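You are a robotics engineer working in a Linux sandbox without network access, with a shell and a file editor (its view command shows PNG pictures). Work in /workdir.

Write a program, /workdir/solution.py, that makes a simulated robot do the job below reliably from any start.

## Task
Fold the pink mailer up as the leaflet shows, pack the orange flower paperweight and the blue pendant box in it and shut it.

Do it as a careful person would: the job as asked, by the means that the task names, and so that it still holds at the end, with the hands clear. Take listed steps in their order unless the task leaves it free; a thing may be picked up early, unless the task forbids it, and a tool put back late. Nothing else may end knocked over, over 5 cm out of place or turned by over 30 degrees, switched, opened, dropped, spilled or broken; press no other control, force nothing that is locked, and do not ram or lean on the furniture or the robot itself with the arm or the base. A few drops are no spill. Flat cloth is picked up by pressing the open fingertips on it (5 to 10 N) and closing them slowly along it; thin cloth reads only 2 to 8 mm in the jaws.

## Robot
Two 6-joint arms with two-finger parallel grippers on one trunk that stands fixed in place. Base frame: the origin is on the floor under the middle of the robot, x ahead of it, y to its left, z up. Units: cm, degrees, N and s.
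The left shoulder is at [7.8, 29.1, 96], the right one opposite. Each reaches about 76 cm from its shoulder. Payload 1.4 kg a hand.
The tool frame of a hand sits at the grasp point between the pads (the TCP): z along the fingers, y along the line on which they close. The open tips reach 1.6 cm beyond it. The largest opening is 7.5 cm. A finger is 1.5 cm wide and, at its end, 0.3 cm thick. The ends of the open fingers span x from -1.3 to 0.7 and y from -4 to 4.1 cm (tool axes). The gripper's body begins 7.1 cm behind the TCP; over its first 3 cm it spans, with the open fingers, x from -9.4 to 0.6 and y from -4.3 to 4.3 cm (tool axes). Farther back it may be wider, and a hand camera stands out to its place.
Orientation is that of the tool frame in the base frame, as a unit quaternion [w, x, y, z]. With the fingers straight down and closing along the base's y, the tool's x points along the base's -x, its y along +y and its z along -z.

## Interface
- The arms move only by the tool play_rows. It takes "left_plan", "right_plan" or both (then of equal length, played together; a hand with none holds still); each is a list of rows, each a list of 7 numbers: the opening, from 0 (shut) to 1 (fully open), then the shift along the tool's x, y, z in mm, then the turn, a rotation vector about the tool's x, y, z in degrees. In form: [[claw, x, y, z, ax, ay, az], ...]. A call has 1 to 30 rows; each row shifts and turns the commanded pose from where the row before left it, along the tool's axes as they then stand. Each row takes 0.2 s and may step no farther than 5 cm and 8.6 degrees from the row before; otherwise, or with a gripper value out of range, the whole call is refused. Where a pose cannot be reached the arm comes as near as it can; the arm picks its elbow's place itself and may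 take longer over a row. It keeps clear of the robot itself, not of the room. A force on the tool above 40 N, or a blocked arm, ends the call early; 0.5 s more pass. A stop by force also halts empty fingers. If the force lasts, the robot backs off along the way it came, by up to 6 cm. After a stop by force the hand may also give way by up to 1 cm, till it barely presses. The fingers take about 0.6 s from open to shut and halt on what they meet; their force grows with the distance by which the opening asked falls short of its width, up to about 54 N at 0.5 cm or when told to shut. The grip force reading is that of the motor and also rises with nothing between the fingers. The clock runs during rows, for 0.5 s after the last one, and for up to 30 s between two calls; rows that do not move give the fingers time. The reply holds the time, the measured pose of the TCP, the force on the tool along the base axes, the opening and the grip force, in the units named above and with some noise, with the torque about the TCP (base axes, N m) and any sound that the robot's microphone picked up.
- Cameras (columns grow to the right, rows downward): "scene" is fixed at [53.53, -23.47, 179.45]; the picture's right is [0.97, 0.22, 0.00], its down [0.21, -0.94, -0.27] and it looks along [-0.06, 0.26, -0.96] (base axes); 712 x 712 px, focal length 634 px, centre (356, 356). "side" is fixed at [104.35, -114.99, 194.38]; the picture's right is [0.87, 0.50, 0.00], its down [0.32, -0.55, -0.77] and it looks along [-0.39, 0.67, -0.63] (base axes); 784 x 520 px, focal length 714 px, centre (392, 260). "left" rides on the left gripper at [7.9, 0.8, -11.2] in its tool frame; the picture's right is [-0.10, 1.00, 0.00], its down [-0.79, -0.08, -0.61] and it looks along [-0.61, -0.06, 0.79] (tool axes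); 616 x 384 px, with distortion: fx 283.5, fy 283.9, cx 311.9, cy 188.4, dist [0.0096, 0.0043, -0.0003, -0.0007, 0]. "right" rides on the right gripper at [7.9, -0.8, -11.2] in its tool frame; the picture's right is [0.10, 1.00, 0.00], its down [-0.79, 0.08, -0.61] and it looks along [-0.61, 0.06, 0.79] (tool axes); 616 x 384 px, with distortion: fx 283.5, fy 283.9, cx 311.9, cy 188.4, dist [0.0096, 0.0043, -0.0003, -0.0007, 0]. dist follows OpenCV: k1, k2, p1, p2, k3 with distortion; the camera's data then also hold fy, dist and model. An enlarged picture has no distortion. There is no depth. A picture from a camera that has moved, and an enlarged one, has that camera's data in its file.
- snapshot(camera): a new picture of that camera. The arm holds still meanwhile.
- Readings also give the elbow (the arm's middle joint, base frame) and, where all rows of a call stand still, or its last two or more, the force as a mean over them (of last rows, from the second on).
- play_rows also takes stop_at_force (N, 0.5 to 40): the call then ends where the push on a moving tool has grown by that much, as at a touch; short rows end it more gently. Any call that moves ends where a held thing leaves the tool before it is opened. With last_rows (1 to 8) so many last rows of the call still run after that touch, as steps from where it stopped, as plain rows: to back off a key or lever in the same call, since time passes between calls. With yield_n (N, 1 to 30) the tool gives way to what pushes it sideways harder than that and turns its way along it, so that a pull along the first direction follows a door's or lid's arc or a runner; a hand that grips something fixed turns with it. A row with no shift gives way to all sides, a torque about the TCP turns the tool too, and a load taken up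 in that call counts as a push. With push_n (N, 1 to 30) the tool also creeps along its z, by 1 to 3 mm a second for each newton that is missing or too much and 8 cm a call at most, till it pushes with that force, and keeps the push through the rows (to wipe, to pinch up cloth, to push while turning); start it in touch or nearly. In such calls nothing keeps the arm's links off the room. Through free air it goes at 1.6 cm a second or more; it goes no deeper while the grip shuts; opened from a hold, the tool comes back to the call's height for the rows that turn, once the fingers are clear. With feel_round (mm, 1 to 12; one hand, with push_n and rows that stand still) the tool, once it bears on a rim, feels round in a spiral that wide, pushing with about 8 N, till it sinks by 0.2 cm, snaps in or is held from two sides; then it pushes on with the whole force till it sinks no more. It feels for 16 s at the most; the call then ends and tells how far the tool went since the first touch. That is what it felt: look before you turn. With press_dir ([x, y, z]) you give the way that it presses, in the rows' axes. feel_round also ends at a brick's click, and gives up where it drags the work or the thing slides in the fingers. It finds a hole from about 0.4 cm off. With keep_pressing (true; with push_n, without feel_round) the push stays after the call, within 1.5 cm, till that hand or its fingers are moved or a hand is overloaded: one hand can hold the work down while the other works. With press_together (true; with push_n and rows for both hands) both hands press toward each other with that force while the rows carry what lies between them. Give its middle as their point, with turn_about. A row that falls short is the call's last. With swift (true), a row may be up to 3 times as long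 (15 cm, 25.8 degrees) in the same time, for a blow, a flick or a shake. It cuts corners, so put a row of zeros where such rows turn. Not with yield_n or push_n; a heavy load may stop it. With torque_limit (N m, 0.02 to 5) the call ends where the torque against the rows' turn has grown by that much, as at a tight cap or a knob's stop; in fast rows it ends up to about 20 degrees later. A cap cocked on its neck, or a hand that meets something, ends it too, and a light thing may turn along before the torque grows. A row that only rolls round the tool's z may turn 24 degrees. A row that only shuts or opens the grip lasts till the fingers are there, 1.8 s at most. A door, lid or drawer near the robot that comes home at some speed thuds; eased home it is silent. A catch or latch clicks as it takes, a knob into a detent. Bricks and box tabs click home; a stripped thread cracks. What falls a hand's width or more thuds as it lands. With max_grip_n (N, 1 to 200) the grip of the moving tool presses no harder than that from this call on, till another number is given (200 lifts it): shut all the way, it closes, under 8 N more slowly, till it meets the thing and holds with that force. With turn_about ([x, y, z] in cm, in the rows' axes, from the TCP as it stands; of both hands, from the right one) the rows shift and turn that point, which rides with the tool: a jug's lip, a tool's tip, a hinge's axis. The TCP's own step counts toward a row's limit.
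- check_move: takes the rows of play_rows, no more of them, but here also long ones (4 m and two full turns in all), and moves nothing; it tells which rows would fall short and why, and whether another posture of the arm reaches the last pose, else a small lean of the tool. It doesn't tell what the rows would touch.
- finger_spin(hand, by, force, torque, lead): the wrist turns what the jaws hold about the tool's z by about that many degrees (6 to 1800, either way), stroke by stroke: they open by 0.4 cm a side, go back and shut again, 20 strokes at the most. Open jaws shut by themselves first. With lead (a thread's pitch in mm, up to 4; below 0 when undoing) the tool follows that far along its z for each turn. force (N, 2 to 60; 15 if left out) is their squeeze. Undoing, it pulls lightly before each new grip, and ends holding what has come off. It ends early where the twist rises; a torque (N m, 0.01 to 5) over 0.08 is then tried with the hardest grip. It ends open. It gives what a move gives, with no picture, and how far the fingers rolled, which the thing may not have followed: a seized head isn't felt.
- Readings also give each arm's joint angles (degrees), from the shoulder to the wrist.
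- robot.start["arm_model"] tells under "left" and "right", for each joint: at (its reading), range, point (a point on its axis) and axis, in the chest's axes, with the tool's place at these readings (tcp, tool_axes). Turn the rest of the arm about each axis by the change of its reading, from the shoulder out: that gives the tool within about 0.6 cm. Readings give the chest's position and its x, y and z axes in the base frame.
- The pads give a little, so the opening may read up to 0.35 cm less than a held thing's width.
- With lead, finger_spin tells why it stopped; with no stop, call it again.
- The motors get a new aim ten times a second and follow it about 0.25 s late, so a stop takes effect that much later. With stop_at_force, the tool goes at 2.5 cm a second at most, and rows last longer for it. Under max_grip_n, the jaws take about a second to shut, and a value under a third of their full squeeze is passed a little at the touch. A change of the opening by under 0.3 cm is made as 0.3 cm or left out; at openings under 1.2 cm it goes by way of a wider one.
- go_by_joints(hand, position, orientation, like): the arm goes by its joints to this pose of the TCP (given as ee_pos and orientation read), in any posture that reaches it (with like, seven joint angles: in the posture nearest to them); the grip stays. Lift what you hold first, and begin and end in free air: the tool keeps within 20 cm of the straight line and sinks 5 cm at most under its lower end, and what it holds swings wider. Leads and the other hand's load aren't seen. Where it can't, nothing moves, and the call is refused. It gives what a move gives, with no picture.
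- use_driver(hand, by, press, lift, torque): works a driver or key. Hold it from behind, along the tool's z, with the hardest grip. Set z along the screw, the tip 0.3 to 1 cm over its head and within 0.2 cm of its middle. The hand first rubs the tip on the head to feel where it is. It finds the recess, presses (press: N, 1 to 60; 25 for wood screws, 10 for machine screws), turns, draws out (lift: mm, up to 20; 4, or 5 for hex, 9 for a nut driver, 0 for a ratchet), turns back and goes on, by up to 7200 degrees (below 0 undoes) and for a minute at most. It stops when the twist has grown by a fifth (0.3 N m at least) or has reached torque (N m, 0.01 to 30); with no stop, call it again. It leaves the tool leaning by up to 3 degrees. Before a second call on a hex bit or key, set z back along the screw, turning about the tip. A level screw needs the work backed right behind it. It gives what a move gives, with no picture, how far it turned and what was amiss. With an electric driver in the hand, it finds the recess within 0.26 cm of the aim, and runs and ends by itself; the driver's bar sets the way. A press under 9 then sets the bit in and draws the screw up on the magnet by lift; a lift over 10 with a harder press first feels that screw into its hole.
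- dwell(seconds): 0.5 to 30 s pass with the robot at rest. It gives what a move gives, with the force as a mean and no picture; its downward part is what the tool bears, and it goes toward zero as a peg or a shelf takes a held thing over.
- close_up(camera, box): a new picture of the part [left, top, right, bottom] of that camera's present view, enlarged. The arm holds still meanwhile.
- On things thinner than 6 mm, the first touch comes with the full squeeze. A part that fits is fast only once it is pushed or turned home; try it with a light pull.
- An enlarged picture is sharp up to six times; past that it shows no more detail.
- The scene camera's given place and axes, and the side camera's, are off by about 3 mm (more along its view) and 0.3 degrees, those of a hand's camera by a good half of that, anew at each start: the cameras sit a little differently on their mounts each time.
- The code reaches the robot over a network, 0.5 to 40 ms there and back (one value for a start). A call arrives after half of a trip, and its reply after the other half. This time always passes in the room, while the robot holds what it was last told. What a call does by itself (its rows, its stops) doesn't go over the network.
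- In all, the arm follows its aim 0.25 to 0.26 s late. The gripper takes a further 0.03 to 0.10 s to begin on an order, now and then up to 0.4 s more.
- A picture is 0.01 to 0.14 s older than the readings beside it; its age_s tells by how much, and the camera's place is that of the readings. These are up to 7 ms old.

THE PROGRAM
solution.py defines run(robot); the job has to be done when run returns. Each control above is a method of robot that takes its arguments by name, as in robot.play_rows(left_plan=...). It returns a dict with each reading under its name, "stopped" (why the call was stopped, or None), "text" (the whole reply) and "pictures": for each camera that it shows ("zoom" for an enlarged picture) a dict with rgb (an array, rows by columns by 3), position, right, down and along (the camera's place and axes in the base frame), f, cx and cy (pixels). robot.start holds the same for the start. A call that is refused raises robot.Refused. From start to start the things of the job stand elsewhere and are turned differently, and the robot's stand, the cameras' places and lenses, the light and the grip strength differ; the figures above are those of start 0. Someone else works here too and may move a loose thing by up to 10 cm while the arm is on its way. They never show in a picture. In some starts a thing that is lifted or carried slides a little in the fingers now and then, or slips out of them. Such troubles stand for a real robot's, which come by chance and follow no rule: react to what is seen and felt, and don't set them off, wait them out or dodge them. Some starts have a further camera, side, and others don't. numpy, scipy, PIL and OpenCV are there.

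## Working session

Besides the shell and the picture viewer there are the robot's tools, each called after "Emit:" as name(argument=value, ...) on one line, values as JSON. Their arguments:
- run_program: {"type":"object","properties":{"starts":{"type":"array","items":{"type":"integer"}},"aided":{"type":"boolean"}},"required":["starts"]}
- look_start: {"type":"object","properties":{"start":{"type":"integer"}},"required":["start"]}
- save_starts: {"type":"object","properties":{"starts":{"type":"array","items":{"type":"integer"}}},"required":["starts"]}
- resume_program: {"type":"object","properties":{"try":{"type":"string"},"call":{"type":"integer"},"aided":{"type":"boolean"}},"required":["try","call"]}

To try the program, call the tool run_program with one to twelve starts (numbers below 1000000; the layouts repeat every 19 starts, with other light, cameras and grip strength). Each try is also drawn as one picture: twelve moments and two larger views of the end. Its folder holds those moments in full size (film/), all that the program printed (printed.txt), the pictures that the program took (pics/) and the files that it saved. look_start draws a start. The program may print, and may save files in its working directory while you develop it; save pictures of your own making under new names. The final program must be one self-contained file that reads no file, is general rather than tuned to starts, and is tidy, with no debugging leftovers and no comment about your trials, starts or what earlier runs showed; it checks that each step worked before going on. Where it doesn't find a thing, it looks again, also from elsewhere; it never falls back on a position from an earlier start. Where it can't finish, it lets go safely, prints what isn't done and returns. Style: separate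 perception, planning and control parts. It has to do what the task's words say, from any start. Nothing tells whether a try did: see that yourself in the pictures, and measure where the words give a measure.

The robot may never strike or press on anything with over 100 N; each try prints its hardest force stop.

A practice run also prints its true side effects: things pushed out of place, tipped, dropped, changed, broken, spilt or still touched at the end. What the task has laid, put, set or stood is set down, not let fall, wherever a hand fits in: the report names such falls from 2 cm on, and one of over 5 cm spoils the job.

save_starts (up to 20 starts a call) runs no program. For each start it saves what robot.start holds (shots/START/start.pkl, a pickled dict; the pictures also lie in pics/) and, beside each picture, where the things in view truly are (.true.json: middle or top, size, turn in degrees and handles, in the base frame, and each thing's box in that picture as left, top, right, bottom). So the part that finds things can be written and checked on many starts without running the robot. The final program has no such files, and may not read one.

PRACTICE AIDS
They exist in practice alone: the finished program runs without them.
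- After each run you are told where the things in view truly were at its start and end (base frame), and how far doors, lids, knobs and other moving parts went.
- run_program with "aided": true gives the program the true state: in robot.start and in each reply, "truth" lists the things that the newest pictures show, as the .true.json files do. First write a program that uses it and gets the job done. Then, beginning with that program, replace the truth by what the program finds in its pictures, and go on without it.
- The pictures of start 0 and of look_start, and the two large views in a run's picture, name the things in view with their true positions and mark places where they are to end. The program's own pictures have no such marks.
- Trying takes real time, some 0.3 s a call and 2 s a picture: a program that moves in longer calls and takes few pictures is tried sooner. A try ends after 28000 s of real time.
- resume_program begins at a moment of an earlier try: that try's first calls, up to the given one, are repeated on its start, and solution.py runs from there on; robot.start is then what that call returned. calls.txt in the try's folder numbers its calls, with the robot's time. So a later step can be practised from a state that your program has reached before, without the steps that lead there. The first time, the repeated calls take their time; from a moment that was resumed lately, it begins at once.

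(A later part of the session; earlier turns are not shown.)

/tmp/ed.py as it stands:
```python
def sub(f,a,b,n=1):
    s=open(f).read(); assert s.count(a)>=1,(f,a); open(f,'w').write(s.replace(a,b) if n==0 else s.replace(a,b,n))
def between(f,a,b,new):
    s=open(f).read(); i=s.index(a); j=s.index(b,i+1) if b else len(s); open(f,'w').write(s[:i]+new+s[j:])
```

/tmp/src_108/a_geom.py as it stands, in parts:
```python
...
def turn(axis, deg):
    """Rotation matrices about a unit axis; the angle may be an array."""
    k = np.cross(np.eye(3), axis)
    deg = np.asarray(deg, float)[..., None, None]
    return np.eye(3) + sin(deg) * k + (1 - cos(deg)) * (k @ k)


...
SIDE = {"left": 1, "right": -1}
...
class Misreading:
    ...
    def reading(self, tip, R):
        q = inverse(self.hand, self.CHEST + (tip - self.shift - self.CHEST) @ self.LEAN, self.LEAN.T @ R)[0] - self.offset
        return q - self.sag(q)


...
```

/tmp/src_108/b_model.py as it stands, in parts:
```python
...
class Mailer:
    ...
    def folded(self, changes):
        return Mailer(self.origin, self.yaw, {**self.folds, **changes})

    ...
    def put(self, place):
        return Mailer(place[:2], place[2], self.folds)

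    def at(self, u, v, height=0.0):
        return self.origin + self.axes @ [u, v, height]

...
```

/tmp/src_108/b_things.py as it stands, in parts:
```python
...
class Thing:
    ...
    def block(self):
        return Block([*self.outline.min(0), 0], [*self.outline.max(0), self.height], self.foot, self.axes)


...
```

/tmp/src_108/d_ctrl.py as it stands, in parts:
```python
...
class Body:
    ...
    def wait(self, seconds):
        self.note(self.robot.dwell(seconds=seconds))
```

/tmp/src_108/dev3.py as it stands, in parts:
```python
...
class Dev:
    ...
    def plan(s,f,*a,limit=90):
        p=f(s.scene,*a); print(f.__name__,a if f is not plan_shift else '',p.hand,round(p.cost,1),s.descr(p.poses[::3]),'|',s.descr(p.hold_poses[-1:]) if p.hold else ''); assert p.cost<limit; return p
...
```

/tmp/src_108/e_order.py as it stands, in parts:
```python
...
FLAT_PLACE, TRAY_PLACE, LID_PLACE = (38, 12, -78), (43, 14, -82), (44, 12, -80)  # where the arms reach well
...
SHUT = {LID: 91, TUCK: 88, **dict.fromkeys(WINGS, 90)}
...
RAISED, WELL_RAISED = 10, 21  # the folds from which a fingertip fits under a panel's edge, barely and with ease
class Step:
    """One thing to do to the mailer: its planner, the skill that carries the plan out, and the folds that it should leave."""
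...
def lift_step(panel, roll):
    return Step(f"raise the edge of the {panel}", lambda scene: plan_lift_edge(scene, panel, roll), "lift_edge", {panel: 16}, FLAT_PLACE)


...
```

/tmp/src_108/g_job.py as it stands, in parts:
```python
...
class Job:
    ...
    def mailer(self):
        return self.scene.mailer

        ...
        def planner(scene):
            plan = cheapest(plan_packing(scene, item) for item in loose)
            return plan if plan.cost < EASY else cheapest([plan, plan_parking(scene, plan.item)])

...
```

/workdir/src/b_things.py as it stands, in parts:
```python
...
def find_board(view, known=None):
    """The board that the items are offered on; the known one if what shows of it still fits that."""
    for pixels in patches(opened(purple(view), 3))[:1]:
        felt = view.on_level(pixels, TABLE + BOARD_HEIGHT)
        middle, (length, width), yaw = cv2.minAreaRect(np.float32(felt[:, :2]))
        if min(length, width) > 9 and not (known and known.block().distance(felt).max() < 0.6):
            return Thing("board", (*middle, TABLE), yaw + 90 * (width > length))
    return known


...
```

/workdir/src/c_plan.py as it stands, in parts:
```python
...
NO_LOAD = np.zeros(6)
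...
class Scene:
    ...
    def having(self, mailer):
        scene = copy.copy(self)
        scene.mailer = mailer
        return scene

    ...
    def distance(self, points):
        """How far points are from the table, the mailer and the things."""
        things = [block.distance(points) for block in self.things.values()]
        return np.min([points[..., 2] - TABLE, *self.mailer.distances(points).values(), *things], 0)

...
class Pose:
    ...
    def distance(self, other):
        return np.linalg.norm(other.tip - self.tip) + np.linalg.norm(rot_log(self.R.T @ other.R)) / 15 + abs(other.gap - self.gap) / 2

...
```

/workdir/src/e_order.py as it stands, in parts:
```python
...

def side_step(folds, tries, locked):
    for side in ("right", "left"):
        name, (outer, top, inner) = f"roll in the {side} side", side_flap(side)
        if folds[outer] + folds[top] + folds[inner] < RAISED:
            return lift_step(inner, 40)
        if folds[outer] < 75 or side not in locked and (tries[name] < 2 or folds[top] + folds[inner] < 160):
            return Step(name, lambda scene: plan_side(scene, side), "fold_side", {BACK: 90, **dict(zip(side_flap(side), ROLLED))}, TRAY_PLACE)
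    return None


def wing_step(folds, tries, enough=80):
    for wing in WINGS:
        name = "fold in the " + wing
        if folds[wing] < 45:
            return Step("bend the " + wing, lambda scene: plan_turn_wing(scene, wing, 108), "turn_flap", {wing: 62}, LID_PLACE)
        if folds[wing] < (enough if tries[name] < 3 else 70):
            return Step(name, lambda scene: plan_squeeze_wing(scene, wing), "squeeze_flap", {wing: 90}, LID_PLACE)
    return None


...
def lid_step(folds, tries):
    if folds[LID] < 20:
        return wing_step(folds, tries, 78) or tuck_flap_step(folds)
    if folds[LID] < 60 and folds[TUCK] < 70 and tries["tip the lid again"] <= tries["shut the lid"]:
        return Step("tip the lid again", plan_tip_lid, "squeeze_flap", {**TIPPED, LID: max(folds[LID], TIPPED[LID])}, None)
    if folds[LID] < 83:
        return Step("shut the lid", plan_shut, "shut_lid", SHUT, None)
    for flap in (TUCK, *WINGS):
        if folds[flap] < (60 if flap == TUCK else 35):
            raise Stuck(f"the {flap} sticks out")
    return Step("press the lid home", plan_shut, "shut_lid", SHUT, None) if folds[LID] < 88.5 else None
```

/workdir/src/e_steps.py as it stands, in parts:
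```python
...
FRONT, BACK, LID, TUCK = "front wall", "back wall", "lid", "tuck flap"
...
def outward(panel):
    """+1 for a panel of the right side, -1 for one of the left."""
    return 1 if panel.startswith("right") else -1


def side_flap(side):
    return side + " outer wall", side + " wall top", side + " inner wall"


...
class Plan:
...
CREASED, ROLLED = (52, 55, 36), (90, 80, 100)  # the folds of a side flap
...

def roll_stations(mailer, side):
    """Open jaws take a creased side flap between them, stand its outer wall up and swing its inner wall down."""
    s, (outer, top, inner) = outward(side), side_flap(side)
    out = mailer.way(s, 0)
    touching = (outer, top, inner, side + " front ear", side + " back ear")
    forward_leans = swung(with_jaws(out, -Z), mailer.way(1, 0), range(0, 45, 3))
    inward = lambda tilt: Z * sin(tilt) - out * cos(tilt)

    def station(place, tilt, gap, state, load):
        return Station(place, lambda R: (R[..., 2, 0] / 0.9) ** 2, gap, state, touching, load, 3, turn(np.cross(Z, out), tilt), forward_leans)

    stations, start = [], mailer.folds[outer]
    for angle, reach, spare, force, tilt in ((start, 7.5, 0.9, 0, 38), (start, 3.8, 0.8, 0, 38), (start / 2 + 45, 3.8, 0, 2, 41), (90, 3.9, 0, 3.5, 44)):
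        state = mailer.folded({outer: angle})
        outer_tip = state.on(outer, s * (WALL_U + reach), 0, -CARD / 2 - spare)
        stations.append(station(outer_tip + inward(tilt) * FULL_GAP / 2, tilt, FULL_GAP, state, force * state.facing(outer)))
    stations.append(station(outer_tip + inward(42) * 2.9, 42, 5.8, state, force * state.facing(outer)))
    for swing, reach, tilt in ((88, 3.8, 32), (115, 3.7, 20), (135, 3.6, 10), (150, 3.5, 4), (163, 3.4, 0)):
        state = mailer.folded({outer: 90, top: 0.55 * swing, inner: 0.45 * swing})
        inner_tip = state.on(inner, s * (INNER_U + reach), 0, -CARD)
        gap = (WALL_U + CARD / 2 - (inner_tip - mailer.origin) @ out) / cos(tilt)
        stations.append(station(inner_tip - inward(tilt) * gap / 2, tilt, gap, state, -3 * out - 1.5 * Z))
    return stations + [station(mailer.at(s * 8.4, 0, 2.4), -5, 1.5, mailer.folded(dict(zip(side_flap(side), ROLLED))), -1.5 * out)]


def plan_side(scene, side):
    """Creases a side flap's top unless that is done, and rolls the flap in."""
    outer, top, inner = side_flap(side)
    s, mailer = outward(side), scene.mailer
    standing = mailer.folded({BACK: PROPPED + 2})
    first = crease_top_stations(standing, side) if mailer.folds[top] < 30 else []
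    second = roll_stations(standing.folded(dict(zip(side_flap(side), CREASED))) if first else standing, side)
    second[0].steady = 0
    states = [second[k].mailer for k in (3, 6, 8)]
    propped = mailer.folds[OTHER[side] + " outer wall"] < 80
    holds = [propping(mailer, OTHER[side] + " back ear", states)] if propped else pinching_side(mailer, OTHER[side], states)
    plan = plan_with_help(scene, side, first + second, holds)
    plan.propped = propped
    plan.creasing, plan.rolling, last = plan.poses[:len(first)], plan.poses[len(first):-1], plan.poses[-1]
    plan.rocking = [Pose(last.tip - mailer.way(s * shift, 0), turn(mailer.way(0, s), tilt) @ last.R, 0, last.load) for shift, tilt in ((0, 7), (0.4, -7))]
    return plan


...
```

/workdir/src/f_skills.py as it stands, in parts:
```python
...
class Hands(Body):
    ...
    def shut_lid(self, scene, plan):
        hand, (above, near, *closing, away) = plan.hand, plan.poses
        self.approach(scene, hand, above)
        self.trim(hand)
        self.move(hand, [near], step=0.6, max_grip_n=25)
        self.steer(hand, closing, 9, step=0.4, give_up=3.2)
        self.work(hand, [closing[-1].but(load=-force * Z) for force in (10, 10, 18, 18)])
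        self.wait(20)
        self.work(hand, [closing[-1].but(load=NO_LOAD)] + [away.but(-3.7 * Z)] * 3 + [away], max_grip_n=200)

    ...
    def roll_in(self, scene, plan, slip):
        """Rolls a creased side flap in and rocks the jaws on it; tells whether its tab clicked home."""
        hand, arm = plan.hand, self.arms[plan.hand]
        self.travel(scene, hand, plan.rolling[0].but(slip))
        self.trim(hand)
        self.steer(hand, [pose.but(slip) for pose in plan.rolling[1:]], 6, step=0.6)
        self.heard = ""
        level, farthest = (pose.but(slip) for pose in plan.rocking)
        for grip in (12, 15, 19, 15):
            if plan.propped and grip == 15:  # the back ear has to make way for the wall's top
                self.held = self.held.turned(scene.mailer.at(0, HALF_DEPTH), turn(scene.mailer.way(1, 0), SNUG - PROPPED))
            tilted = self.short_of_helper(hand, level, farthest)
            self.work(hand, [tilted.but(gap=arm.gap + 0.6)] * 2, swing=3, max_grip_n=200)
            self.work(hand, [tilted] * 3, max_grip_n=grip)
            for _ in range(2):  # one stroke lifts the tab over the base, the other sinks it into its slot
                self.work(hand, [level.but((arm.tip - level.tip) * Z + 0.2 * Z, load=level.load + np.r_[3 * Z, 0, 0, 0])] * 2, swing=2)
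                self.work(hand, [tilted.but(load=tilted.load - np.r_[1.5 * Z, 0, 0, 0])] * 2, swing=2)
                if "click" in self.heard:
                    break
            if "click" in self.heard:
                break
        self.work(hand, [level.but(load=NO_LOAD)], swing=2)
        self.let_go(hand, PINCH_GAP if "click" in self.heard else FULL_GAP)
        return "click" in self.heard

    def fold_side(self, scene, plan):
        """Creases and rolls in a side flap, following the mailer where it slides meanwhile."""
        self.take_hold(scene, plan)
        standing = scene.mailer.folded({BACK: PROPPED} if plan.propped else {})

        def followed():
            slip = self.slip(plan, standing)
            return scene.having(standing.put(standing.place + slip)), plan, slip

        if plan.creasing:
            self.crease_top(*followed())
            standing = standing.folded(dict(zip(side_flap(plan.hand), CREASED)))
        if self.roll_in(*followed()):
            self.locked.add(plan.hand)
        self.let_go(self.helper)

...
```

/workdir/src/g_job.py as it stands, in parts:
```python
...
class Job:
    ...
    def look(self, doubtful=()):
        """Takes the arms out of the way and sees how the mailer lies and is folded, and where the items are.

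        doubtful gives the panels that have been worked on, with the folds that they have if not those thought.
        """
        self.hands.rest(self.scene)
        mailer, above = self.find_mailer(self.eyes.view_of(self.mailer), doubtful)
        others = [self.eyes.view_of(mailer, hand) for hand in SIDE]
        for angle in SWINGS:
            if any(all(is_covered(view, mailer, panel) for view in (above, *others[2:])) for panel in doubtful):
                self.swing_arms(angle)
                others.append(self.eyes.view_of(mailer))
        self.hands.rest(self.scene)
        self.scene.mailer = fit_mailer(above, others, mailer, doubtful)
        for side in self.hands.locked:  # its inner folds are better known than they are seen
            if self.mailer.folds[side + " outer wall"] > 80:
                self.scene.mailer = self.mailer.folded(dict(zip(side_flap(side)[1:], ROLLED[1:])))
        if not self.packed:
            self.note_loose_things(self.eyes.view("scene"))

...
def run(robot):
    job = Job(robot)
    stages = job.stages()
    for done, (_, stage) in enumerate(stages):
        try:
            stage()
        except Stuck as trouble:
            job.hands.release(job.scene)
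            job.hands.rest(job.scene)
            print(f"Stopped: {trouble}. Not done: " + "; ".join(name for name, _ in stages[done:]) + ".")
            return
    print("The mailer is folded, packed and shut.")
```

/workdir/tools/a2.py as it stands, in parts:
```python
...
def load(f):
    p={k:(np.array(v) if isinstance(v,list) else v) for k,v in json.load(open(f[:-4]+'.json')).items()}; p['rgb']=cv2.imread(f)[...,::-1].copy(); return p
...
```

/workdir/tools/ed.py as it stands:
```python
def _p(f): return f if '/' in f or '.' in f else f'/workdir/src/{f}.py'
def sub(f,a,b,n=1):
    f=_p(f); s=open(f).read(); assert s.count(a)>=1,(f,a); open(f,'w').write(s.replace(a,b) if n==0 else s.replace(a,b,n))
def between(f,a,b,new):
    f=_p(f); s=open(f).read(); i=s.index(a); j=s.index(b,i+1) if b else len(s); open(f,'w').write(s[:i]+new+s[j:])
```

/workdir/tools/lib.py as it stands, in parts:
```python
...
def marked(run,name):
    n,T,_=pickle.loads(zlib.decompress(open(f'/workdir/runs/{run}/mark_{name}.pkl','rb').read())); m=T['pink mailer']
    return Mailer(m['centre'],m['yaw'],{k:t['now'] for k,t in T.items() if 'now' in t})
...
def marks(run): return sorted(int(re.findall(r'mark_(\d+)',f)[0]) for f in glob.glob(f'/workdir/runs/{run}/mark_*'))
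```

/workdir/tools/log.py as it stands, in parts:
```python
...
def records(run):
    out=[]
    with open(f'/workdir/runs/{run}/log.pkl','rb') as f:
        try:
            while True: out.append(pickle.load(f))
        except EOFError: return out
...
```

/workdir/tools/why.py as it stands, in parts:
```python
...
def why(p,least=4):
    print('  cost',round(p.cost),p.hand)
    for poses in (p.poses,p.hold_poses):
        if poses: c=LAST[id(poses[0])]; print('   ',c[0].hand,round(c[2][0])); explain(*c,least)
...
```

```bash
cd /workdir; grep -n "FINGER_BALLS =" -A3 src/a_geom.py; grep -n "def tip_reach" -B3 -A5 src/a_geom.py;  sed -n '/^class Station/,/^def plan_transit/p' src/c_plan.py; sed -n '/^class Body/,$p' src/d_ctrl.py
```

```text
164:FINGER_BALLS = np.array(
165-    [(0, 0.2, -0.4, 0.35), (0.3, 0.25, -1.3, 0.35), (-0.7, 0.25, -1.3, 0.35), (0.2, 0.35, -2.5, 0.45),
166-     (-1.6, 0.35, -2.5, 0.45), (0.1, 0.55, -4, 0.6), (-1.3, 0.55, -4, 0.6), (-2.6, 0.5, -4, 0.55),
167-     (-0.2, 0.9, -5.7, 0.9), (-2.2, 0.9, -5.7, 0.9), (-4.2, 0.7, -5.9, 0.8), (-0.5, 1.2, -7.5, 1.2),
class Station:
    """A place that the fingertips have to pass, with what is asked of the hand there.

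    place and liking are functions of the hand's attitudes; liking is a cost, about 1 for a fair one.
    load is the push that is planned there, strain the hardest that it may come to.
    """

    def __init__(self, place, liking, gap=0.0, mailer=None, touching=(), load=NO_LOAD, steady=1.0, turned=np.eye(3), attitudes=None):
        self.place = place if callable(place) else lambda R: np.broadcast_to(place, R.shape[:-1])
        self.liking, self.gap, self.mailer, self.touching, self.steady = liking, gap, mailer, touching, steady
        self.load, self.turned, self.attitudes = np.r_[load, 0, 0, 0][:6], turned, attitudes
        self.strain, self.alone = self.load, False  # alone: passed only while the other arm rests

    def straining(self, more):
        station = copy.copy(self)
        station.strain = self.strain + np.r_[more, 0, 0, 0][:6]
        return station


class Course:
    """The attitudes in which one hand can pass a row of stations.

    A soft arm pushes by being sent beyond where it is, so that posture needs room as well as the true one.
    """

    def __init__(self, scene, hand, stations, attitudes=None, keep=360):
        self.hand, self.stations, self.options = hand, stations, []
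        usual = scene.mailer.axes @ ATTITUDES if attitudes is None else attitudes
        for station in stations:
            attitudes = usual if station.attitudes is None else station.attitudes
            R = station.turned @ attitudes
            tips = station.place(R)
            q, spare = inverse(hand, tips, R)
            cost = station.liking(R) + tightness((spare - 7) / 5)
            best = np.argsort(cost)[:keep]
            best = best[cost[best] <= max(35, cost.min())]
            sent = scene.misreadings[hand].reading(tips[best], R[best])
            sent += give(hand, sent, station.strain)
            balls = arm_balls(hand, np.stack([q[best], sent], 1), station.gap)
            flexed = balls[:, 0] + FLEX * min(station.strain[2], 0) * (FROM_TIP > 8)[:, None] * Z
            room = np.minimum(scene.clearance(flexed, station.mailer, station.touching), trunk_clearance(balls[:, 1]) + 0.5)
            cost = cost[best] + tightness(np.minimum(room, (to_limits(sent) - 3) / 2))
            self.options.append((cost, q[best], tips[best], attitudes[best], balls if station.strain.any() else balls[:, :1]))

    def best(self, other=None, start=None):
        """(cost, poses, spheres) of the best way through, past the other arm's spheres; its worst station counts most."""
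        total, trail, before, costs = None, [], None, []
        for station, (cost, q, _, R, balls) in zip(self.stations, self.options):
            if other is not None and not station.alone:
                cost = cost + tightness(arm_clearance(balls, other).min(-1))
            costs.append(cost)
            if total is None:
                total = cost if start is None else cost + np.abs(q - start).max(1) / 120
            else:
                swing = np.degrees(np.arccos(np.clip((np.einsum("aij,bij->ab", R, before[1]) - 1) / 2, -1, 1)))
                jump = np.abs(q[:, None] - before[0]).max(-1)
                step = total + station.steady * (swing / 25 + (swing / 22) ** 2) + 50 * (jump > 70)
                trail.append(step.argmin(1))
                total = cost + step.min(1)
            before = q, R
        picks = [total.argmin()]
        for back in trail[::-1]:
            picks.insert(0, back[picks[0]])
        chosen = [[part[k] for part in option] for option, k in zip(self.options, picks)]
        poses = [Pose(c[2], s.turned @ c[3], s.gap, s.load) for c, s in zip(chosen, self.stations)]
        return max(cost[k] for cost, k in zip(costs, picks)) + 0.2 * total.min(), poses, np.array([c[4][[0, -1]] for c in chosen])


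class Pose:
    """An aim for one hand: fingertips, attitude, opening and the push (N, N cm) to exert."""

    def __init__(self, tip, R, gap, load=NO_LOAD):
        self.tip, self.R, self.gap, self.load = np.array(tip, float), R, gap, np.r_[load, 0, 0, 0][:6]

    def but(self, shift=0.0, gap=None, load=None):
        return Pose(self.tip + shift, self.R, self.gap if gap is None else gap, self.load if load is None else load)

    def turned(self, pivot, T):
        return Pose(pivot + T @ (self.tip - pivot), T @ self.R, self.gap, self.load)

    def distance(self, other):
        return np.linalg.norm(other.tip - self.tip) + np.linalg.norm(rot_log(self.R.T @ other.R)) / 15 + abs(other.gap - self.gap) / 2

    def toward(self, other, share):
        R = self.R @ rot_exp(share * rot_log(self.R.T @ other.R))
        return Pose(self.tip + share * (other.tip - self.tip), R, other.gap, self.load + share * (other.load - self.load))


def finely(poses, step):
    path = poses[:1]
    for a, b in zip(poses, poses[1:]):
        count = int(max(np.linalg.norm(b.tip - a.tip), np.linalg.norm(rot_log(a.R.T @ b.R)) / 25) / step) + 1
        path += [a.toward(b, (k + 1) / count) for k in range(count)]
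    return path


def plan_transit(scene, hand, start, goal, gap, other, cargo=None):
class Body:
    """Both arms, and the calls that move them."""

    def __init__(self, robot):
        self.robot, self.heard = robot, ""
        self.arms = {hand: Arm(hand, robot.start) for hand in SIDE}

    def note(self, reading):
        self.heard += "".join(line for line in reading["text"].splitlines() if line.startswith("heard"))
        for arm in self.arms.values():
            if arm.hand + "_ee_pos" in reading:
                arm.read(reading)
        return reading

    def play(self, plans, **options):
        """Plays rows; tells whether they ran to their end, or were stopped because something left the jaws."""
        count = max(map(len, plans.values()))
        plans = {hand: rows + [[rows[-1][0], 0, 0, 0, 0, 0, 0]] * (count - len(rows)) for hand, rows in plans.items()}
        for first in range(0, count, 30):
            try:
                reply = self.note(self.robot.play_rows(**{hand + "_plan": rows[first:first + 30] for hand, rows in plans.items()}, **options))
            except self.robot.Refused as refusal:
                for hand, rows in plans.items():
                    self.arms[hand].take_back(rows[first:])
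                raise Stuck(str(refusal))
            if reply["stopped"]:
                for arm in self.arms.values():
                    arm.restart(arm.aim.gap)
                    arm.adrift = True
                if "left the tool" in reply["text"]:
                    return False
                raise Stuck("an arm was stopped by what it met")
            if short := dict(re.findall(r"(left|right) hand out of reach\D*(\d+)", reply["text"])):
                for hand, rows in plans.items():
                    self.arms[hand].take_back(rows[first + min(map(int, short.values())) - (hand in short):])
                    self.arms[hand].adrift |= hand in short
                raise Stuck("an arm fell short")
        return True

    def send_afresh(self, hand):
        """Sends an arm in free air to its aim outright, when it isn't known just where rows have left its command."""
        arm = self.arms[hand]
        tip, R = forward(hand, arm.misreading.reading(arm.aim.tip, arm.aim.R))
        self.note(self.robot.go_by_joints(hand=hand, position=list(tip - R @ TIP), orientation=list(np.roll(Rotation.from_matrix(R).as_quat(), 1))))
        arm.command, arm.adrift = (tip, R), False

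    def move(self, hand, poses, step=3.0, swing=6.0, **options):
        return self.play({hand: self.arms[hand].rows_along(poses, step, swing)}, **options)

    def set_jaws(self, hand, gap, force=200):
        """Opens or shuts the jaws with the arm still, and waits till they are there or hold something."""
        arm = self.arms[hand]
        arm.aim = arm.aim.but(gap=gap)
        for _ in range(3):
            self.play({hand: [[gap / FULL_GAP, 0, 0, 0, 0, 0, 0]] * 3}, max_grip_n=force)
            if abs(arm.gap - gap) < 0.2 or arm.grip > min(force / 2, 20):
                return

    def trim(self, hand, tolerance=0.12, tries=2):
        arm = self.arms[hand]
        for _ in range(tries):
            if np.linalg.norm(arm.tip - arm.aim.tip) > tolerance:
                self.play({hand: arm.rows_to_trim()})

    def move_both(self, routes, step):
        """Leads both hands through their poses, in step with each other."""
        plans = {hand: [] for hand in routes}
        for poses in zip(*routes.values()):
            legs = {hand: (self.arms[hand].aim, pose) for hand, pose in zip(routes, poses)}
            count = max(max(np.linalg.norm(b.tip - a.tip) / step, np.linalg.norm(rot_log(a.R.T @ b.R)) / 5, np.linalg.norm(b.load - a.load) / 3) for a, b in legs.values())
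            for share in np.linspace(0, 1, int(count) + 2)[1:]:
                for hand, (a, b) in legs.items():
                    plans[hand] += self.arms[hand].rows_to(a.toward(b, share))
        return self.play(plans)

    def travel(self, scene, hand, pose, cargo=None):
        """Takes a hand through free air to a pose; the jaws change their opening where there is most room for that."""
        arm = self.arms[hand]
        goal = inverse(hand, pose.tip, pose.R)[0]
        gap = arm.aim.gap if np.abs(goal - REST).max() < 1 else pose.gap
        width = arm.gap if cargo is not None else gap if arm.at_rest else max(gap, arm.gap)
        way = plan_transit(scene, hand, arm.aim_joints, goal, width, self.arms[OTHER[hand]].balls(), cargo)
        if not self.play({hand: arm.rows_through(way, gap) + arm.rows_to(pose) + arm.rows_to(pose)}):
            raise Stuck(f"something left the {hand} hand on its way")

    def wait(self, seconds):
        self.note(self.robot.dwell(seconds=seconds))
```

```bash
cd /workdir; cat src/dev4.py; cat tools/dry.py | head -70; cat b4.sh
```

```text
import time as _time
def mark(job,name):
    r=job.hands.robot
    open(f'mark_{r.n}.pkl','wb').write(zlib.compress(pickle.dumps((r.n,r.T,_dump(job))))); print('MARK',r.n,name,'stage',job.at,'t',r.t,'real %.0f'%(_time.time()-T0))
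T0=_time.time()
class Enough(Exception): pass
class DevJob(Job):
    def look(s,doubtful=()):
        t0=_time.process_time(); s.guess=(s.mailer,list(doubtful)); Job.look(s,doubtful); m=s.mailer; T=s.hands.robot.T
        print('LOOK',m.place,short(m.folds),'agree %.2f'%AGREE[0],'cpu %.1f'%(_time.process_time()-t0))
        if 'pink mailer' in T:
            t=true_mailer(s.hands.robot); print('TRUE',t.place,short(t.folds),'| err',m.place-t.place,short({k:m.folds[k]-v for k,v in t.folds.items() if abs(m.folds[k]-v)>3}))
        mark(s,'')
        s.looks=getattr(s,'looks',0)+1
        if s.looks>=LOOKS: raise Enough
    def get_ready(s):
        Job.get_ready(s)
        if TOUCH: touch_test(s)
    def make_room(s,planner,fav,e=False):
        p=Job.make_room(s,planner,fav,e); print('  plan',p.hand,round(p.cost)); return p
    def move_mailer(s,goal): print('  move to',goal); Job.move_mailer(s,goal)
    def attempt(s,step,e=False): print('STEP',step.name,'call',s.hands.robot.n); Job.attempt(s,step,e)
def spy(cls,name,show):
    f=getattr(cls,name) if not isinstance(cls,dict) else cls[name]
    def g(*a,**k):
        t=_time.process_time(); r=f(*a,**k); print('  ',name,show(a,r),'cpu %.1f'%(_time.process_time()-t)); return r
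    cls.__setitem__(name,g) if isinstance(cls,dict) else setattr(cls,name,g)
spy(Eyes,'calibrate',lambda a,r:np.round(np.median(r),2))
spy(globals(),'plan_move',lambda a,r:(r.end,r.hand,round(r.cost,1),[(p[1].tip-a[0].mailer.origin)@a[0].mailer.axes for p in(r.poses,r.hold_poses) if p]))
#lambda a,r:(a[1][-1],round(r.cost,1),[(p[1].tip-a[0].mailer.origin)@a[0].mailer.axes for p in(r.poses,r.hold_poses) if p]))
#lambda a,r:(a[1][-1],r.hand,round(r.cost,1)))
spy(globals(),'find_place',lambda a,r:r)
AGREE=[0]; _fm=fit_mailer
def fit_mailer(above,*a):
    m=_fm(above,*a); AGREE[0]=agreement(above,m)[0]; return m
def _inp(self,mailer):
    view=self.view_of(mailer); seen=fit_place(view,mailer); print('   in_place',seen.place-mailer.place,'%.2f %d'%agreement(view,seen)); self.view_of=lambda m:view
    r=_inp0(self,mailer); del self.view_of; return r
_inp0=Eyes.in_place; Eyes.in_place=_inp
QUIET=True; TRACE=(); TOUCH=False
_note=Body.note
def _logged(s,reading):
    _note(s,reading); r=s.robot; n,kw=r.n,r.kw
    if not hasattr(r,'T'): return reading
    f=sys._getframe(1); chain=[]; m=None
    while f:
        chain.append(f.f_code.co_name)
        if isinstance(f.f_locals.get('self'),Job) and f.f_locals['self'].scene: m=f.f_locals['self'].mailer
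        f=f.f_back
    chain=[c for c in chain[::-1] if hasattr(Hands,c) and c not in('play','move')]
    true=None
    if set(chain)&set(TRACE) and 'travel' not in chain:
        s.eyes.as_given(TRACE_CAM,m.at(0,4,3),20 if TRACE_CAM=='scene' else 0) if TRACE_CAM in s.eyes.lenses else r.close_up(camera='side',box=side_box(r,m))
        if 'pink mailer' in r.T: t=true_mailer(r); true=(t.place,t.folds,r.T['pink mailer'].get('tilt'))
    rec=dict(n=n,t=r.t,kw=kw,chain=chain,place=m and m.place,true=true,text=[l[:160] for l in reading['text'].split('\n') if not l.startswith(('left_','right_','chest','time_s','left joints','right joints','stops so far'))],
        arms={h:dict(tip=a.tip,R=a.pose[1],aim=a.aim.tip,aimR=a.aim.R,load=a.aim.load,agap=a.aim.gap,gap=a.gap,grip=a.grip,force=a.force,q=a.read_joints) for h,a in s.arms.items()})
    with open('log.pkl','ab') as out: pickle.dump(rec,out)
    return reading
Body.note=_logged
TRACE_CAM='scene'
def side_box(r,m):
    p=SIDE_CAM; d=m.at(0,3,3)-p['position']; z=d@p['along']; u=np.array([p['cx']+p['f']*(d@p['right'])/z,p['cy']+p['f']*(d@p['down'])/z]); k=20*p['f']/z
    return [int(x) for x in (*(u-k),*(u+k))]
LOOKS,UNTIL,FROM=999,99,None
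def prepare(job): pass
def run(robot):
    global SIDE_CAM; SIDE_CAM=robot.start.get('pictures',{}).get('side')
    global STATE
    if STATES:
        now={t['name'].replace('pink mailer ',''):t for t in robot.start.get('truth',[])}
        def far(S):
            T=pickle.loads(zlib.decompress(base64.b64decode(S)))[1]
            return sum(np.abs(np.subtract(t.get('centre',0),T[k].get('centre',0))).sum()+abs(t.get('now',0)-T[k].get('now',0)) for k,t in now.items() if k in T)
        STATE=min(STATES,key=far)
    if STATE: job=restore(robot); job.looks=0
    else: job=DevJob(Counted(robot)); job.at=0
    if FROM is not None: job.at=FROM
    if SIDE_CAM is None: SIDE_CAM=getattr(job,'side_cam',None)
    if SIDE_CAM: job.side_cam={k:v for k,v in SIDE_CAM.items() if k!='rgb'}
    try:
        prepare(job)
        for k,(name,stage) in enumerate(job.stages()):
            if job.at<=k<=UNTIL: job.at=k; print('STAGE',name); stage()
    except Stuck as e: print('STUCK',e); job.hands.release(job.scene)
    except Enough: pass
    if not STATE and QUIET: print('\n'*40)
def touch_test(job):
    H=job.hands; m=job.mailer
    for hand in SIDE:
        for lean in (0,35):
            p=m.at(0,8,CARD); lk=lambda R:((angle_between(-R[...,2],Z)-lean)/6)**2
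            plan=plan_alone(job.scene,hand,[Station(on_face(p,Z,2.5),lk,touching=tuple(PANELS)),Station(on_face(p,Z),lk,touching=tuple(PANELS),steady=50)])
            if plan.cost>FAIR: continue
            H.travel(job.scene,hand,plan.poses[0]); a=H.arms[hand]; low=plan.poses[1]; H.move(hand,[low.but(.5*Z)]*2,step=.8); H.trim(hand); z=[]
            for f in (3,6): H.move(hand,[low.but(load=-f*Z)]*3,step=.4); z.append(a.tip[2]-low.tip[2])
            print('TOUCH',hand,angle_between(-low.R[:,2],Z).round(),np.array(z),(a.tip-low.tip)[:2]); H.move(hand,[low,plan.poses[0]])
        H.rest(job.scene)
"""planning-only run: dry.py layouts..."""
import os; os.environ['OMP_NUM_THREADS']=os.environ['OPENBLAS_NUM_THREADS']='1'
import sys; sys.path.insert(0,'/workdir/tools')
from lib import *
import io,contextlib,traceback
L=pickle.load(open('/workdir/pics/layouts.pkl','rb'))
src=open('/workdir/tools/off2.py').read(); exec(src[src.index('from scipy'):src.index('if __name__')])
def scene_of(s):
    o,yaw,b,leaf,(corner,axes),items=L[s]; lb=Block((0,0,0),(1,1,1)); lb.__dict__.update(leaf)
    sc=Scene(Mailer(o,yaw),dict(leaflet=lb,wall=Block((-TABLE_WIDTH-30,-10,0),(-TABLE_WIDTH,80,120),corner,axes),board=Thing('board',*b).block()),Block((-TABLE_WIDTH,0,-99),(0,60,99),corner,axes))
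    its={k:Thing(k,*v) for k,v in items.items()}; sc.things.update({k:v.block() for k,v in its.items()}); return sc,Thing('board',*b),its
class Dry(Job):
    def get_ready(s): s.scene,s.board,s.items=scene_of(s.n); s.eyes.in_place=lambda m:True; s.eyes.glance=lambda m:m; s.hands.rest(s.scene)
    def look(s,doubtful=()):
        s.hands.rest(s.scene)
        if not s.packed:
            for i in s.items.values(): s.note_item(i)
        if any(np.abs(a.aim_joints-REST).max()>1 for a in s.hands.arms.values()): print('   NOT AT REST')
    def locate(s,name,near): return s.items[name]
    def move_mailer(s,goal):
        a=s.mailer; Job.move_mailer(s,goal); print('   moved',a.place,'->',s.mailer.place,'goal',goal)
        for k,i in s.items.items():
            if np.linalg.norm(i.foot-a.origin)<6 and not s.packed: s.note_item(Thing(k,s.mailer.at(*((i.foot-a.origin)@a.axes)),i.yaw+s.mailer.yaw-a.yaw))
    def attempt(s,step,e=False):
        s.name=step.name; Job.attempt(s,step,e)
        if 'edge of the front' in step.name: s.scene.mailer=s.mailer.folded({FRONT:25})
        if 'a back ear' in step.name: s.scene.mailer=s.mailer.folded({k:16*(np.sign((s.last.foot-s.mailer.origin)@s.mailer.way(1,0))==outward(k)) for k in BACK_EARS})
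    def make_room(s,planner,fav,e=False):
        t=time.process_time()
        try: p=Job.make_room(s,planner,fav,e)
        except Stuck: pickle.dump((s.mailer.place,s.mailer.folds),open(f'/tmp/stuck_{s.n}.pkl','wb')); raise KeyError('cannot '+s.name)
        s.last=p; print(' ',getattr(getattr(p,'item',0),'name',s.name),p.hand,round(p.cost),'!!' if p.cost>FAIR else '','cpu %.0f'%(time.process_time()-t)); return p
def one(n):
    out=open(f'/tmp/dry_{n}.txt','w',buffering=1)
    with contextlib.redirect_stdout(out):
        t=time.process_time(); r=Fake(n); job=Dry(r); job.n=n; job.name=''; H=job.hands
        read=Arm.read
        def carry(scene,plan,level):
            above,take,over,put=plan.poses; hand=plan.hand; H.travel(scene,hand,above); H.arms[hand].gap=5; H.travel(plan.others,hand,over.but(gap=0),plan.cargo); H.set_down(hand,put)
            T=put.R@take.R.T@plan.item.axes; job.note_item(Thing(plan.item.name,plan.foot,np.degrees(np.arctan2(T[1,0],T[0,0])))); print('   carried to',plan.foot,'lean',angle_between(-take.R[:,2],Z).round())
        H.carry=carry
        po=H.pull_out
        def pull_out(sc,p): po(sc,p); job.scene.mailer=job.mailer.put(p.end); print('   pulled to',p.end)
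        H.pull_out=pull_out
        fs=H.fold_side
        def fold_side(sc,p): fs(sc,p); H.locked.add(p.hand)
        H.fold_side=fold_side; H.push_along=lambda hand,poses,*a:H.move(hand,poses); H.steer=H.slide_in=lambda hand,poses,*a,**k:H.move(hand,poses) and 0
        for name,stage in job.stages():
            if 'pack' in name and os.environ.get('NOPACK'): job.packed=True; [job.scene.things.pop(k) for k in SEATS]; continue
            try: stage()
            except Stuck as e: print('STUCK',name,e); break
            except KeyError as e: print('CANNOT',name,e); continue
            except Exception: traceback.print_exc(file=out); break
        print('END',n,'cpu %.0f'%(time.process_time()-t))
if __name__=='__main__':
    import multiprocessing as mp
    with mp.Pool(2) as p: p.map(one,[int(a) for a in sys.argv[1:]] or range(19),1)
#!/bin/bash
# b4.sh 'python lines' [run call]...   dev build of the whole job
cd /workdir
lines="$1"; shift
( cat src/{a_geom,b_model,b_sight,b_things,b_eyes,c_plan,e_steps,e_move,e_order,d_ctrl,f_skills,g_job}.py
if [ "$lines" != final ]; then cat src/dev2.py src/dev4.py; echo "$lines"; echo "STATE=None; STATES=[]"
while [ -n "$1" ]; do echo "STATES.append('$(base64 -w0 runs/$1/mark_$2.pkl)')"; grep "MARK $2 " runs/$1/printed.txt >&2; shift; shift; done; fi ) > solution.py
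python3 -c "import ast;ast.parse(open('solution.py').read())"; python3 -m pyflakes solution.py 2>/dev/null | head
```

```bash
cd /workdir; ./py 500 <<'EOF'
from lib import *
from log import records
for run in sorted(glob.glob('/workdir/runs/10[4678]_start*')):
    run=os.path.basename(run); R=records(run); M=marks(run); out=[]
    segs=[]; prev=False
    for r in R:
        on='roll_in' in r['chain']
        if on and not prev: segs.append([])
        if on: segs[-1].append(r)
        prev=on
    for s in segs:
        rock=[r for r in s if r['chain'][-2:]==['roll_in','work']]
        if not rock: continue
        click=[k for k,r in enumerate(rock) if any('click' in t for t in r['text'])]
        early=any('click' in t for r in s if r not in rock for t in r['text']) if 0 else any('click' in t for r in s if r['n']<rock[0]['n'] for t in r['text'])
        mk=[m for m in M if m>s[-1]['n']]
        if not mk: continue
        t=marked(run,mk[0]); hand=[h for h in SIDE if h+'_plan' in s[0]['kw']][0]
        p=s[0]['place']; A=turn(Z,t.yaw); sg=outward(hand)
        tilts=[np.degrees(np.arcsin((-r['arms'][hand]['R'][:,2]@A)[0]*sg)) for r in rock[1:-1]]
        out.append('%s click@%s%s tilt %3.0f..%3.0f K=%.0f T=%.0f'%(hand[0],click[0] if click else '-','E'*early,min(tilts or [0]),max(tilts or [0]),t.folds[BACK],t.folds[hand+' wall top']))
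    print(run.ljust(13),' | '.join(o.ljust(38) for o in out))
EOF
```

```text
104_start88   r click@7 tilt  -8..  4 K=90 T=80      | l click@5 tilt -10..  3 K=90 T=81     
104_start89   r click@9 tilt  -9..  1 K=90 T=80      | l click@3 tilt -10..  2 K=90 T=80     
104_start90   
104_start91   r click@3 tilt -10..  1 K=90 T=81      | l click@5 tilt -10..  3 K=89 T=81     
104_start92   r click@3 tilt  -7..  3 K=90 T=80      | l click@5 tilt -10..  3 K=89 T=84     
104_start93   r click@5 tilt  -8..  5 K=88 T=80      | l click@5 tilt -10..  3 K=89 T=80     
104_start94   r click@3 tilt  -9.. -1 K=90 T=80      | l click@3 tilt -12..  2 K=89 T=81     
104_start95   r click@7 tilt  -5..  3 K=90 T=80      | l click@9 tilt -12..  3 K=89 T=85     
104_start96   r click@3 tilt -10..  3 K=90 T=80      | l click@2 tilt -12..  1 K=89 T=89     
104_start97   r click@3 tilt -10..  3 K=90 T=79      | l click@3 tilt -11..  1 K=89 T=80     
104_start98   r click@5 tilt  -7..  4 K=88 T=80      | l click@3 tilt -13..  1 K=89 T=80     
104_start99   r click@- tilt   0..  0 K=45 T=57      | r click@5 tilt  -9..  0 K=90 T=80      | l click@5 tilt -11..  2 K=90 T=80     
106_start100  r click@3 tilt  -8..  3 K=89 T=81      | l click@3 tilt -12..  2 K=89 T=82     
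106_start101  r click@- tilt  -6..  5 K=48 T=13      | r click@- tilt -17.. -7 K=48 T=23      | r click@- tilt  -8..  1 K=49 T=23      | r click@- tilt  -8..  2 K=49 T=23      | r click@- tilt -15.. -4 K=48 T=23      | r click@- tilt -15.. -4 K=48 T=23     
106_start102  r click@3 tilt  -6..  3 K=89 T=80      | l click@3 tilt -11..  2 K=89 T=79     
106_start103  r click@5 tilt  -6..  4 K=88 T=79      | l click@5 tilt -12..  2 K=89 T=82     
106_start104  r click@5 tilt  -9..  1 K=90 T=80      | l click@3 tilt -10..  2 K=90 T=80     
106_start105  r click@5 tilt  -6..  5 K=90 T=80      | l click@3 tilt -11..  2 K=90 T=80     
106_start106  r click@5 tilt -10..  0 K=88 T=80      | l click@5 tilt -11..  2 K=89 T=81     
106_start107  r click@3 tilt  -9..  1 K=89 T=80      | l click@5 tilt -11..  3 K=89 T=80     
106_start108  r click@3 tilt -11..  2 K=90 T=80      | l click@5 tilt -10..  3 K=89 T=80     
106_start109  r click@17 tilt  -8..  5 K=87 T=79     | l click@3 tilt -11..  2 K=89 T=80     
106_start110  r click@9 tilt -10..  3 K=87 T=81      | l click@3 tilt -11..  3 K=89 T=81     
106_start111  r click@- tilt  -8..  2 K=48 T=49      | r click@- tilt -10..  2 K=82 T=78      | l click@3E tilt -10..  2 K=89 T=82    
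107_start112  r click@24 tilt  -9..  2 K=90 T=79     | l click@4 tilt -10..  3 K=89 T=81     
107_start113  r click@5 tilt -10.. -1 K=90 T=80      | l click@5 tilt -10..  3 K=89 T=82     
107_start114  r click@3 tilt  -8..  2 K=90 T=80      | l click@3 tilt -10..  2 K=89 T=80     
107_start115  r click@3 tilt -10..  3 K=90 T=80      | l click@5 tilt -11..  2 K=90 T=80     
107_start116  r click@6 tilt -14..  1 K=90 T=84      | l click@3 tilt -11..  1 K=90 T=84     
107_start117  r click@5 tilt  -6..  5 K=87 T=80      | l click@5 tilt -11..  3 K=89 T=81     
107_start118  r click@5 tilt -10..  1 K=90 T=80      | l click@5 tilt -10..  3 K=89 T=80     
107_start119  r click@3 tilt -12.. -1 K=89 T=80      | l click@3 tilt -10..  3 K=89 T=80     
107_start120  r click@9 tilt  -8..  3 K=90 T=80      | l click@5 tilt -11..  2 K=89 T=81     
107_start121  r click@3 tilt -12.. -1 K=90 T=79      | l click@3 tilt -10..  2 K=89 T=80     
107_start122  r click@5 tilt  -4..  5 K=90 T=80      | l click@5 tilt -11..  2 K=89 T=81     
107_start123  r click@5 tilt -10..  1 K=90 T=80      | l click@3 tilt -11..  1 K=89 T=81     
108_start114  r click@3 tilt  -4..  3 K=88 T=80      | l click@3 tilt -11..  2 K=89 T=82     
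108_start118  r click@5 tilt  -7..  3 K=88 T=80      | l click@5 tilt -10..  3 K=89 T=80     
108_start120  r click@4 tilt  -9..  2 K=90 T=80      | l click@3 tilt -11..  2 K=89 T=80     
108_start122  r click@5 tilt  -6..  3 K=89 T=80      | l click@5 tilt -11..  1 K=89 T=83     
108_start124  r click@5 tilt  -9..  2 K=87 T=80      | l click@5 tilt -11..  1 K=89 T=81     
108_start125  r click@11 tilt  -9..  3 K=90 T=79     | l click@5 tilt -11..  3 K=89 T=81     
108_start126  r click@4 tilt  -9..  3 K=89 T=80      | l click@3 tilt -12..  1 K=89 T=82     
108_start127  r click@3 tilt -12..  1 K=90 T=80      | l click@5 tilt -10..  3 K=89 T=81     
108_start128  r click@- tilt -10..  3 K=81 T=77      | l click@5 tilt -11..  2 K=86 T=79     
108_start129  
108_start130  r click@5 tilt  -5..  4 K=90 T=79      | l click@4 tilt -11..  3 K=90 T=81     
108_start98   r click@9 tilt  -7..  3 K=86 T=80      | l click@5 tilt -11..  2 K=89 T=80     
```

```bash
cd /workdir; grep -n "heard" src/[a-g]_*.py src/dev[24].py tools/off2.py tools/dry.py | cut -c1-170; ./py <<'EOF'
from ed import *
sub('b_things','''    """The board that the items are offered on; the known one if what shows of it still fits that."""''','''    """The board that the items are offered on; the known one if only a part shows, and that still fits it."""''')
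sub('b_things','''        if min(length, width) > 9 and not (known and known.block().distance(felt).max() < 0.6):''',
'''        whole = max(length, width) > 20.3 and min(length, width) > 11.3
        if whole or min(length, width) > 9 and not (known and known.block().distance(felt).max() < 0.6):''')
sub('d_ctrl','self.robot, self.heard = robot, ""','self.robot, self.clicks = robot, 0')
sub('d_ctrl','''self.heard += "".join(line for line in reading["text"].splitlines() if line.startswith("heard"))''','''self.clicks += sum(line.count("click") for line in reading["text"].splitlines() if line.startswith("heard"))''')
sub('f_skills','''        self.heard = ""
''','''        other_clicks = 0 if plan.propped else min(self.clicks, 1)
''')
sub('f_skills','"click" in self.heard','self.clicks > other_clicks',0)
sub('f_skills','''            self.locked.add(plan.hand)
''','''            self.locked.update(SIDE if self.clicks > 1 else [plan.hand])
''')
sub('f_skills','tilted.load - np.r_[1.5 * Z, 0, 0, 0]','tilted.load - np.r_[1.5 * min(1 + self.failures, 3) * Z, 0, 0, 0]')
sub('f_skills','self.wait(20)','self.wait(30)')
sub('e_steps','''def roll_stations(mailer, side):''','''def is_rolled(folds, side):
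    outer, top, inner = (folds[panel] for panel in side_flap(side))
    return outer > 75 and top + inner > 160


def roll_stations(mailer, side):''')
sub('e_steps','''    stations, start = [], mailer.folds[outer]
''','''    home = station(mailer.at(s * 8.4, 0, 2.4), -5, 1.5, mailer.folded(dict(zip(side_flap(side), ROLLED))), -1.5 * out)
    if is_rolled(mailer.folds, side):
        return [station(mailer.at(s * 8.3, 0, height), 0, gap, mailer, NO_LOAD) for height, gap in ((7.7, 4), (2.4, 4), (2.4, 2.2))] + [home]
    stations, start = [], mailer.folds[outer]
''')
sub('e_steps','''    return stations + [station(mailer.at(s * 8.4, 0, 2.4), -5, 1.5, mailer.folded(dict(zip(side_flap(side), ROLLED))), -1.5 * out)]''','''    return stations + [home]''')
sub('e_steps','states = [second[k].mailer for k in (3, 6, 8)]','states = [second[k].mailer for k in (3, 6, 8) if k < len(second)]')
between('e_order','def side_step','def wing_step','''def roll_step(name, side):
    return Step(name, lambda scene: plan_side(scene, side), "fold_side", {BACK: 90, **dict(zip(side_flap(side), ROLLED))}, TRAY_PLACE)


def side_step(folds, tries, locked):
    for side in ("right", "left"):
        if sum(folds[panel] for panel in side_flap(side)) < RAISED:
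            return lift_step(side + " inner wall", 40)
        if not is_rolled(folds, side):
            return roll_step(f"roll in the {side} side", side)
    for side in ("right", "left"):
        name = f"seat the {side} side's tab"
        if side not in locked and tries[name] < 3:
            return roll_step(name, side)
    return None


''')
sub('e_order','''    return Step("press the lid home", plan_shut, "shut_lid", SHUT, None) if folds[LID] < 88.5 else None''',
'''    name, slope = "press the lid home", 180 - folds[BACK] - folds[LID]
    return Step(name, plan_shut, "shut_lid", SHUT, None) if slope > (-0.5 if tries[name] < 3 else 2) else None''')
sub('g_job','''            if self.mailer.folds[side + " outer wall"] > 80:''','''            if self.mailer.folds[side + " outer wall"] > 75:''')
sub('g_job','''    print("The mailer is folded, packed and shut.")''','''    print("The mailer is folded, packed and shut" + ("." if job.hands.clicks > 1 else ", but a side's tab wasn't heard to click home."))''')
EOF
cat src/dev2.py
```

```text
src/d_ctrl.py:134:        self.robot, self.heard = robot, ""
src/d_ctrl.py:138:        self.heard += "".join(line for line in reading["text"].splitlines() if line.startswith("heard"))
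src/f_skills.py:274:        self.heard = ""
src/f_skills.py:285:                if "click" in self.heard:
src/f_skills.py:287:            if "click" in self.heard:
src/f_skills.py:290:        self.let_go(hand, PINCH_GAP if "click" in self.heard else FULL_GAP)
src/f_skills.py:291:        return "click" in self.heard

import base64, zlib, pickle, sys, io
np.set_printoptions(precision=2,suppress=True,linewidth=200)
class Counted:
    def __init__(s,robot,n=0,T=None): s.robot=robot; s.n=n; s.start=robot.start; s.Refused=robot.Refused; s.T=T or {}; s.take(robot.start); s.t=0; s.kw={}
    def take(s,r):
        for t in r.get('truth',[]): s.T[t['name'].replace('pink mailer ','')]=t
        s.t=r.get('time_s',0)
    def __getattr__(s,name):
        def call(**kw):
            s.n+=1; s.kw={k:(len(v) if k.endswith('plan') else v) for k,v in kw.items()}; r=getattr(s.robot,name)(**kw); s.take(r)
            if name in('play_rows','dwell','go_by_joints'):
                ex=[l[:200] for l in r['text'].split('\n') if not l.startswith(('left_','right_','chest','time_s','left joints','right joints','stops so far'))]
                if ex: print('TEXT',s.n,ex)
            return r
        return call
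class Pk(pickle.Pickler):
    def persistent_id(s,o): return 'robot' if isinstance(o,Counted) else None
    def reducer_override(s,o):
        if isinstance(o,np.ndarray) and o.size>30000: return np.zeros,(o.shape,o.dtype)
        if type(o).__name__ in globals() and type(o) is globals()[type(o).__name__] and hasattr(o,'__dict__') and type(o).__module__==Pk.__module__: return getattr,(Ref(type(o).__name__),'obj'),o.__dict__
        return NotImplemented
class Ref:
    def __init__(s,n): s.n=n
def _dump(o):
    class P(Pk):
        def persistent_id(s,o): return 'robot' if isinstance(o,Counted) else ('new',o.n) if isinstance(o,Ref) else None
    f=io.BytesIO(); P(f).dump(o); return f.getvalue()
def _load(data,robot):
    class H: pass
    class U(pickle.Unpickler):
        def persistent_load(s,k):
            if k=='robot': return robot
            h=H(); h.obj=object.__new__(globals()[k[1]]); return h
    return U(io.BytesIO(data)).load()
def mark(job,name):
    r=job.body.robot; job.body.reading=None
    open(f'mark_{name}.pkl','wb').write(zlib.compress(pickle.dumps((r.n,r.T,_dump(job))))); print('MARK',name,'call',r.n,'t',r.t)
def restore(robot):
    n,T,d=pickle.loads(zlib.decompress(base64.b64decode(STATE))); return _load(d,Counted(robot,n,T))
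def true_mailer(r):
    m=r.T['pink mailer']; return Mailer(m['centre'],m['yaw'],{k:t['now'] for k,t in r.T.items() if 'now' in t})
SHORT=lambda k:''.join(w[0].upper() for w in k.split())
def short(f): return ' '.join(f'{SHORT(k)}={v:.0f}' for k,v in f.items() if abs(v)>.9)
```

```bash
cd /workdir; ./py 500 <<'EOF'
from why import *
job=load('108_start128',784); sc=job.scene
st=side_step(sc.mailer.folds,Counter(),job.hands.locked); print(st.name)
p=st.planner(sc); why(p)
for place in ((43,14,-82),(40,5,-80),(36,10,-70)):
    for side in SIDE: print(place,side,round(plan_side(sc.having(sc.mailer.put(place)),side).cost))
EOF
./b4.sh 'UNTIL=0' && python3 tools/off2.py 9 | tail -3; (NOPACK=1 python3 tools/dry.py 15 14 9 2 >/dev/null 2>&1; cat /tmp/dry_15.txt | cut -c1-150; tail -1 /tmp/dry_{14,9,2}.txt; grep -l 'STUCK\|CANNOT\|Trace\|Trying' /tmp/dry_{15,14,9,2}.txt)
```

```text
seat the right side's tab
  cost 79 right
    right 1
    left 77
    l1 like 0 front wall:fing11=0.7 table:cam=0.8
    l2 like 0 senttrunk=-0.3 front wall:fing11=0.7
    l3 like 0 senttrunk=-0.1 front wall:fing11=0.7
(43, 14, -82) left 10
(43, 14, -82) right 8
(40, 5, -80) left 16
(40, 5, -80) right 9
(36, 10, -70) left 104
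(36, 10, -70) right 160


cpu 13.6
  raise the edge of the front wall left 1  cpu 0
  fold up the front wall right 9  cpu 2
   moved [ 30.56  13.02 -17.87] -> [ 28.  15. -86.] goal [ 28  15 -86]
  raise the edge of a back ear left 30  cpu 29
  fold up the back wall right 30  cpu 2
   moved [ 28.  15. -86.] -> [ 36.  24. -78.] goal [ 36  24 -78]
  raise the edge of the left inner wall left 4  cpu 3
  raise the edge of the right inner wall left 3  cpu 0
  fold in the left front ear left 13  cpu 1
  fold in the right front ear right 9  cpu 1
  fold in the right back ear right 7  cpu 1
   moved [ 36.  24. -78.] -> [ 35.  26. -66.] goal [ 35  26 -66]
  fold in the left back ear left 19  cpu 9
   moved [ 35.  26. -66.] -> [ 43.  17. -58.] goal [ 43  17 -58]
  roll in the right side right 30  cpu 9
   moved [ 43.  17. -58.] -> [ 43.  14. -82.] goal [ 43  14 -82]
  roll in the left side left 24  cpu 4
  bend the left lid wing left 14  cpu 0
  fold in the left lid wing left 10  cpu 0
  bend the right lid wing right 21  cpu 0
  fold in the right lid wing right 19  cpu 0
  bend the tuck flap left 12  cpu 0
  fold in the tuck flap left 1  cpu 0
  tip the lid left 6  cpu 0
  shut the lid left 0  cpu 0
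END 15 cpu 76tail: option used in invalid context -- 1
```

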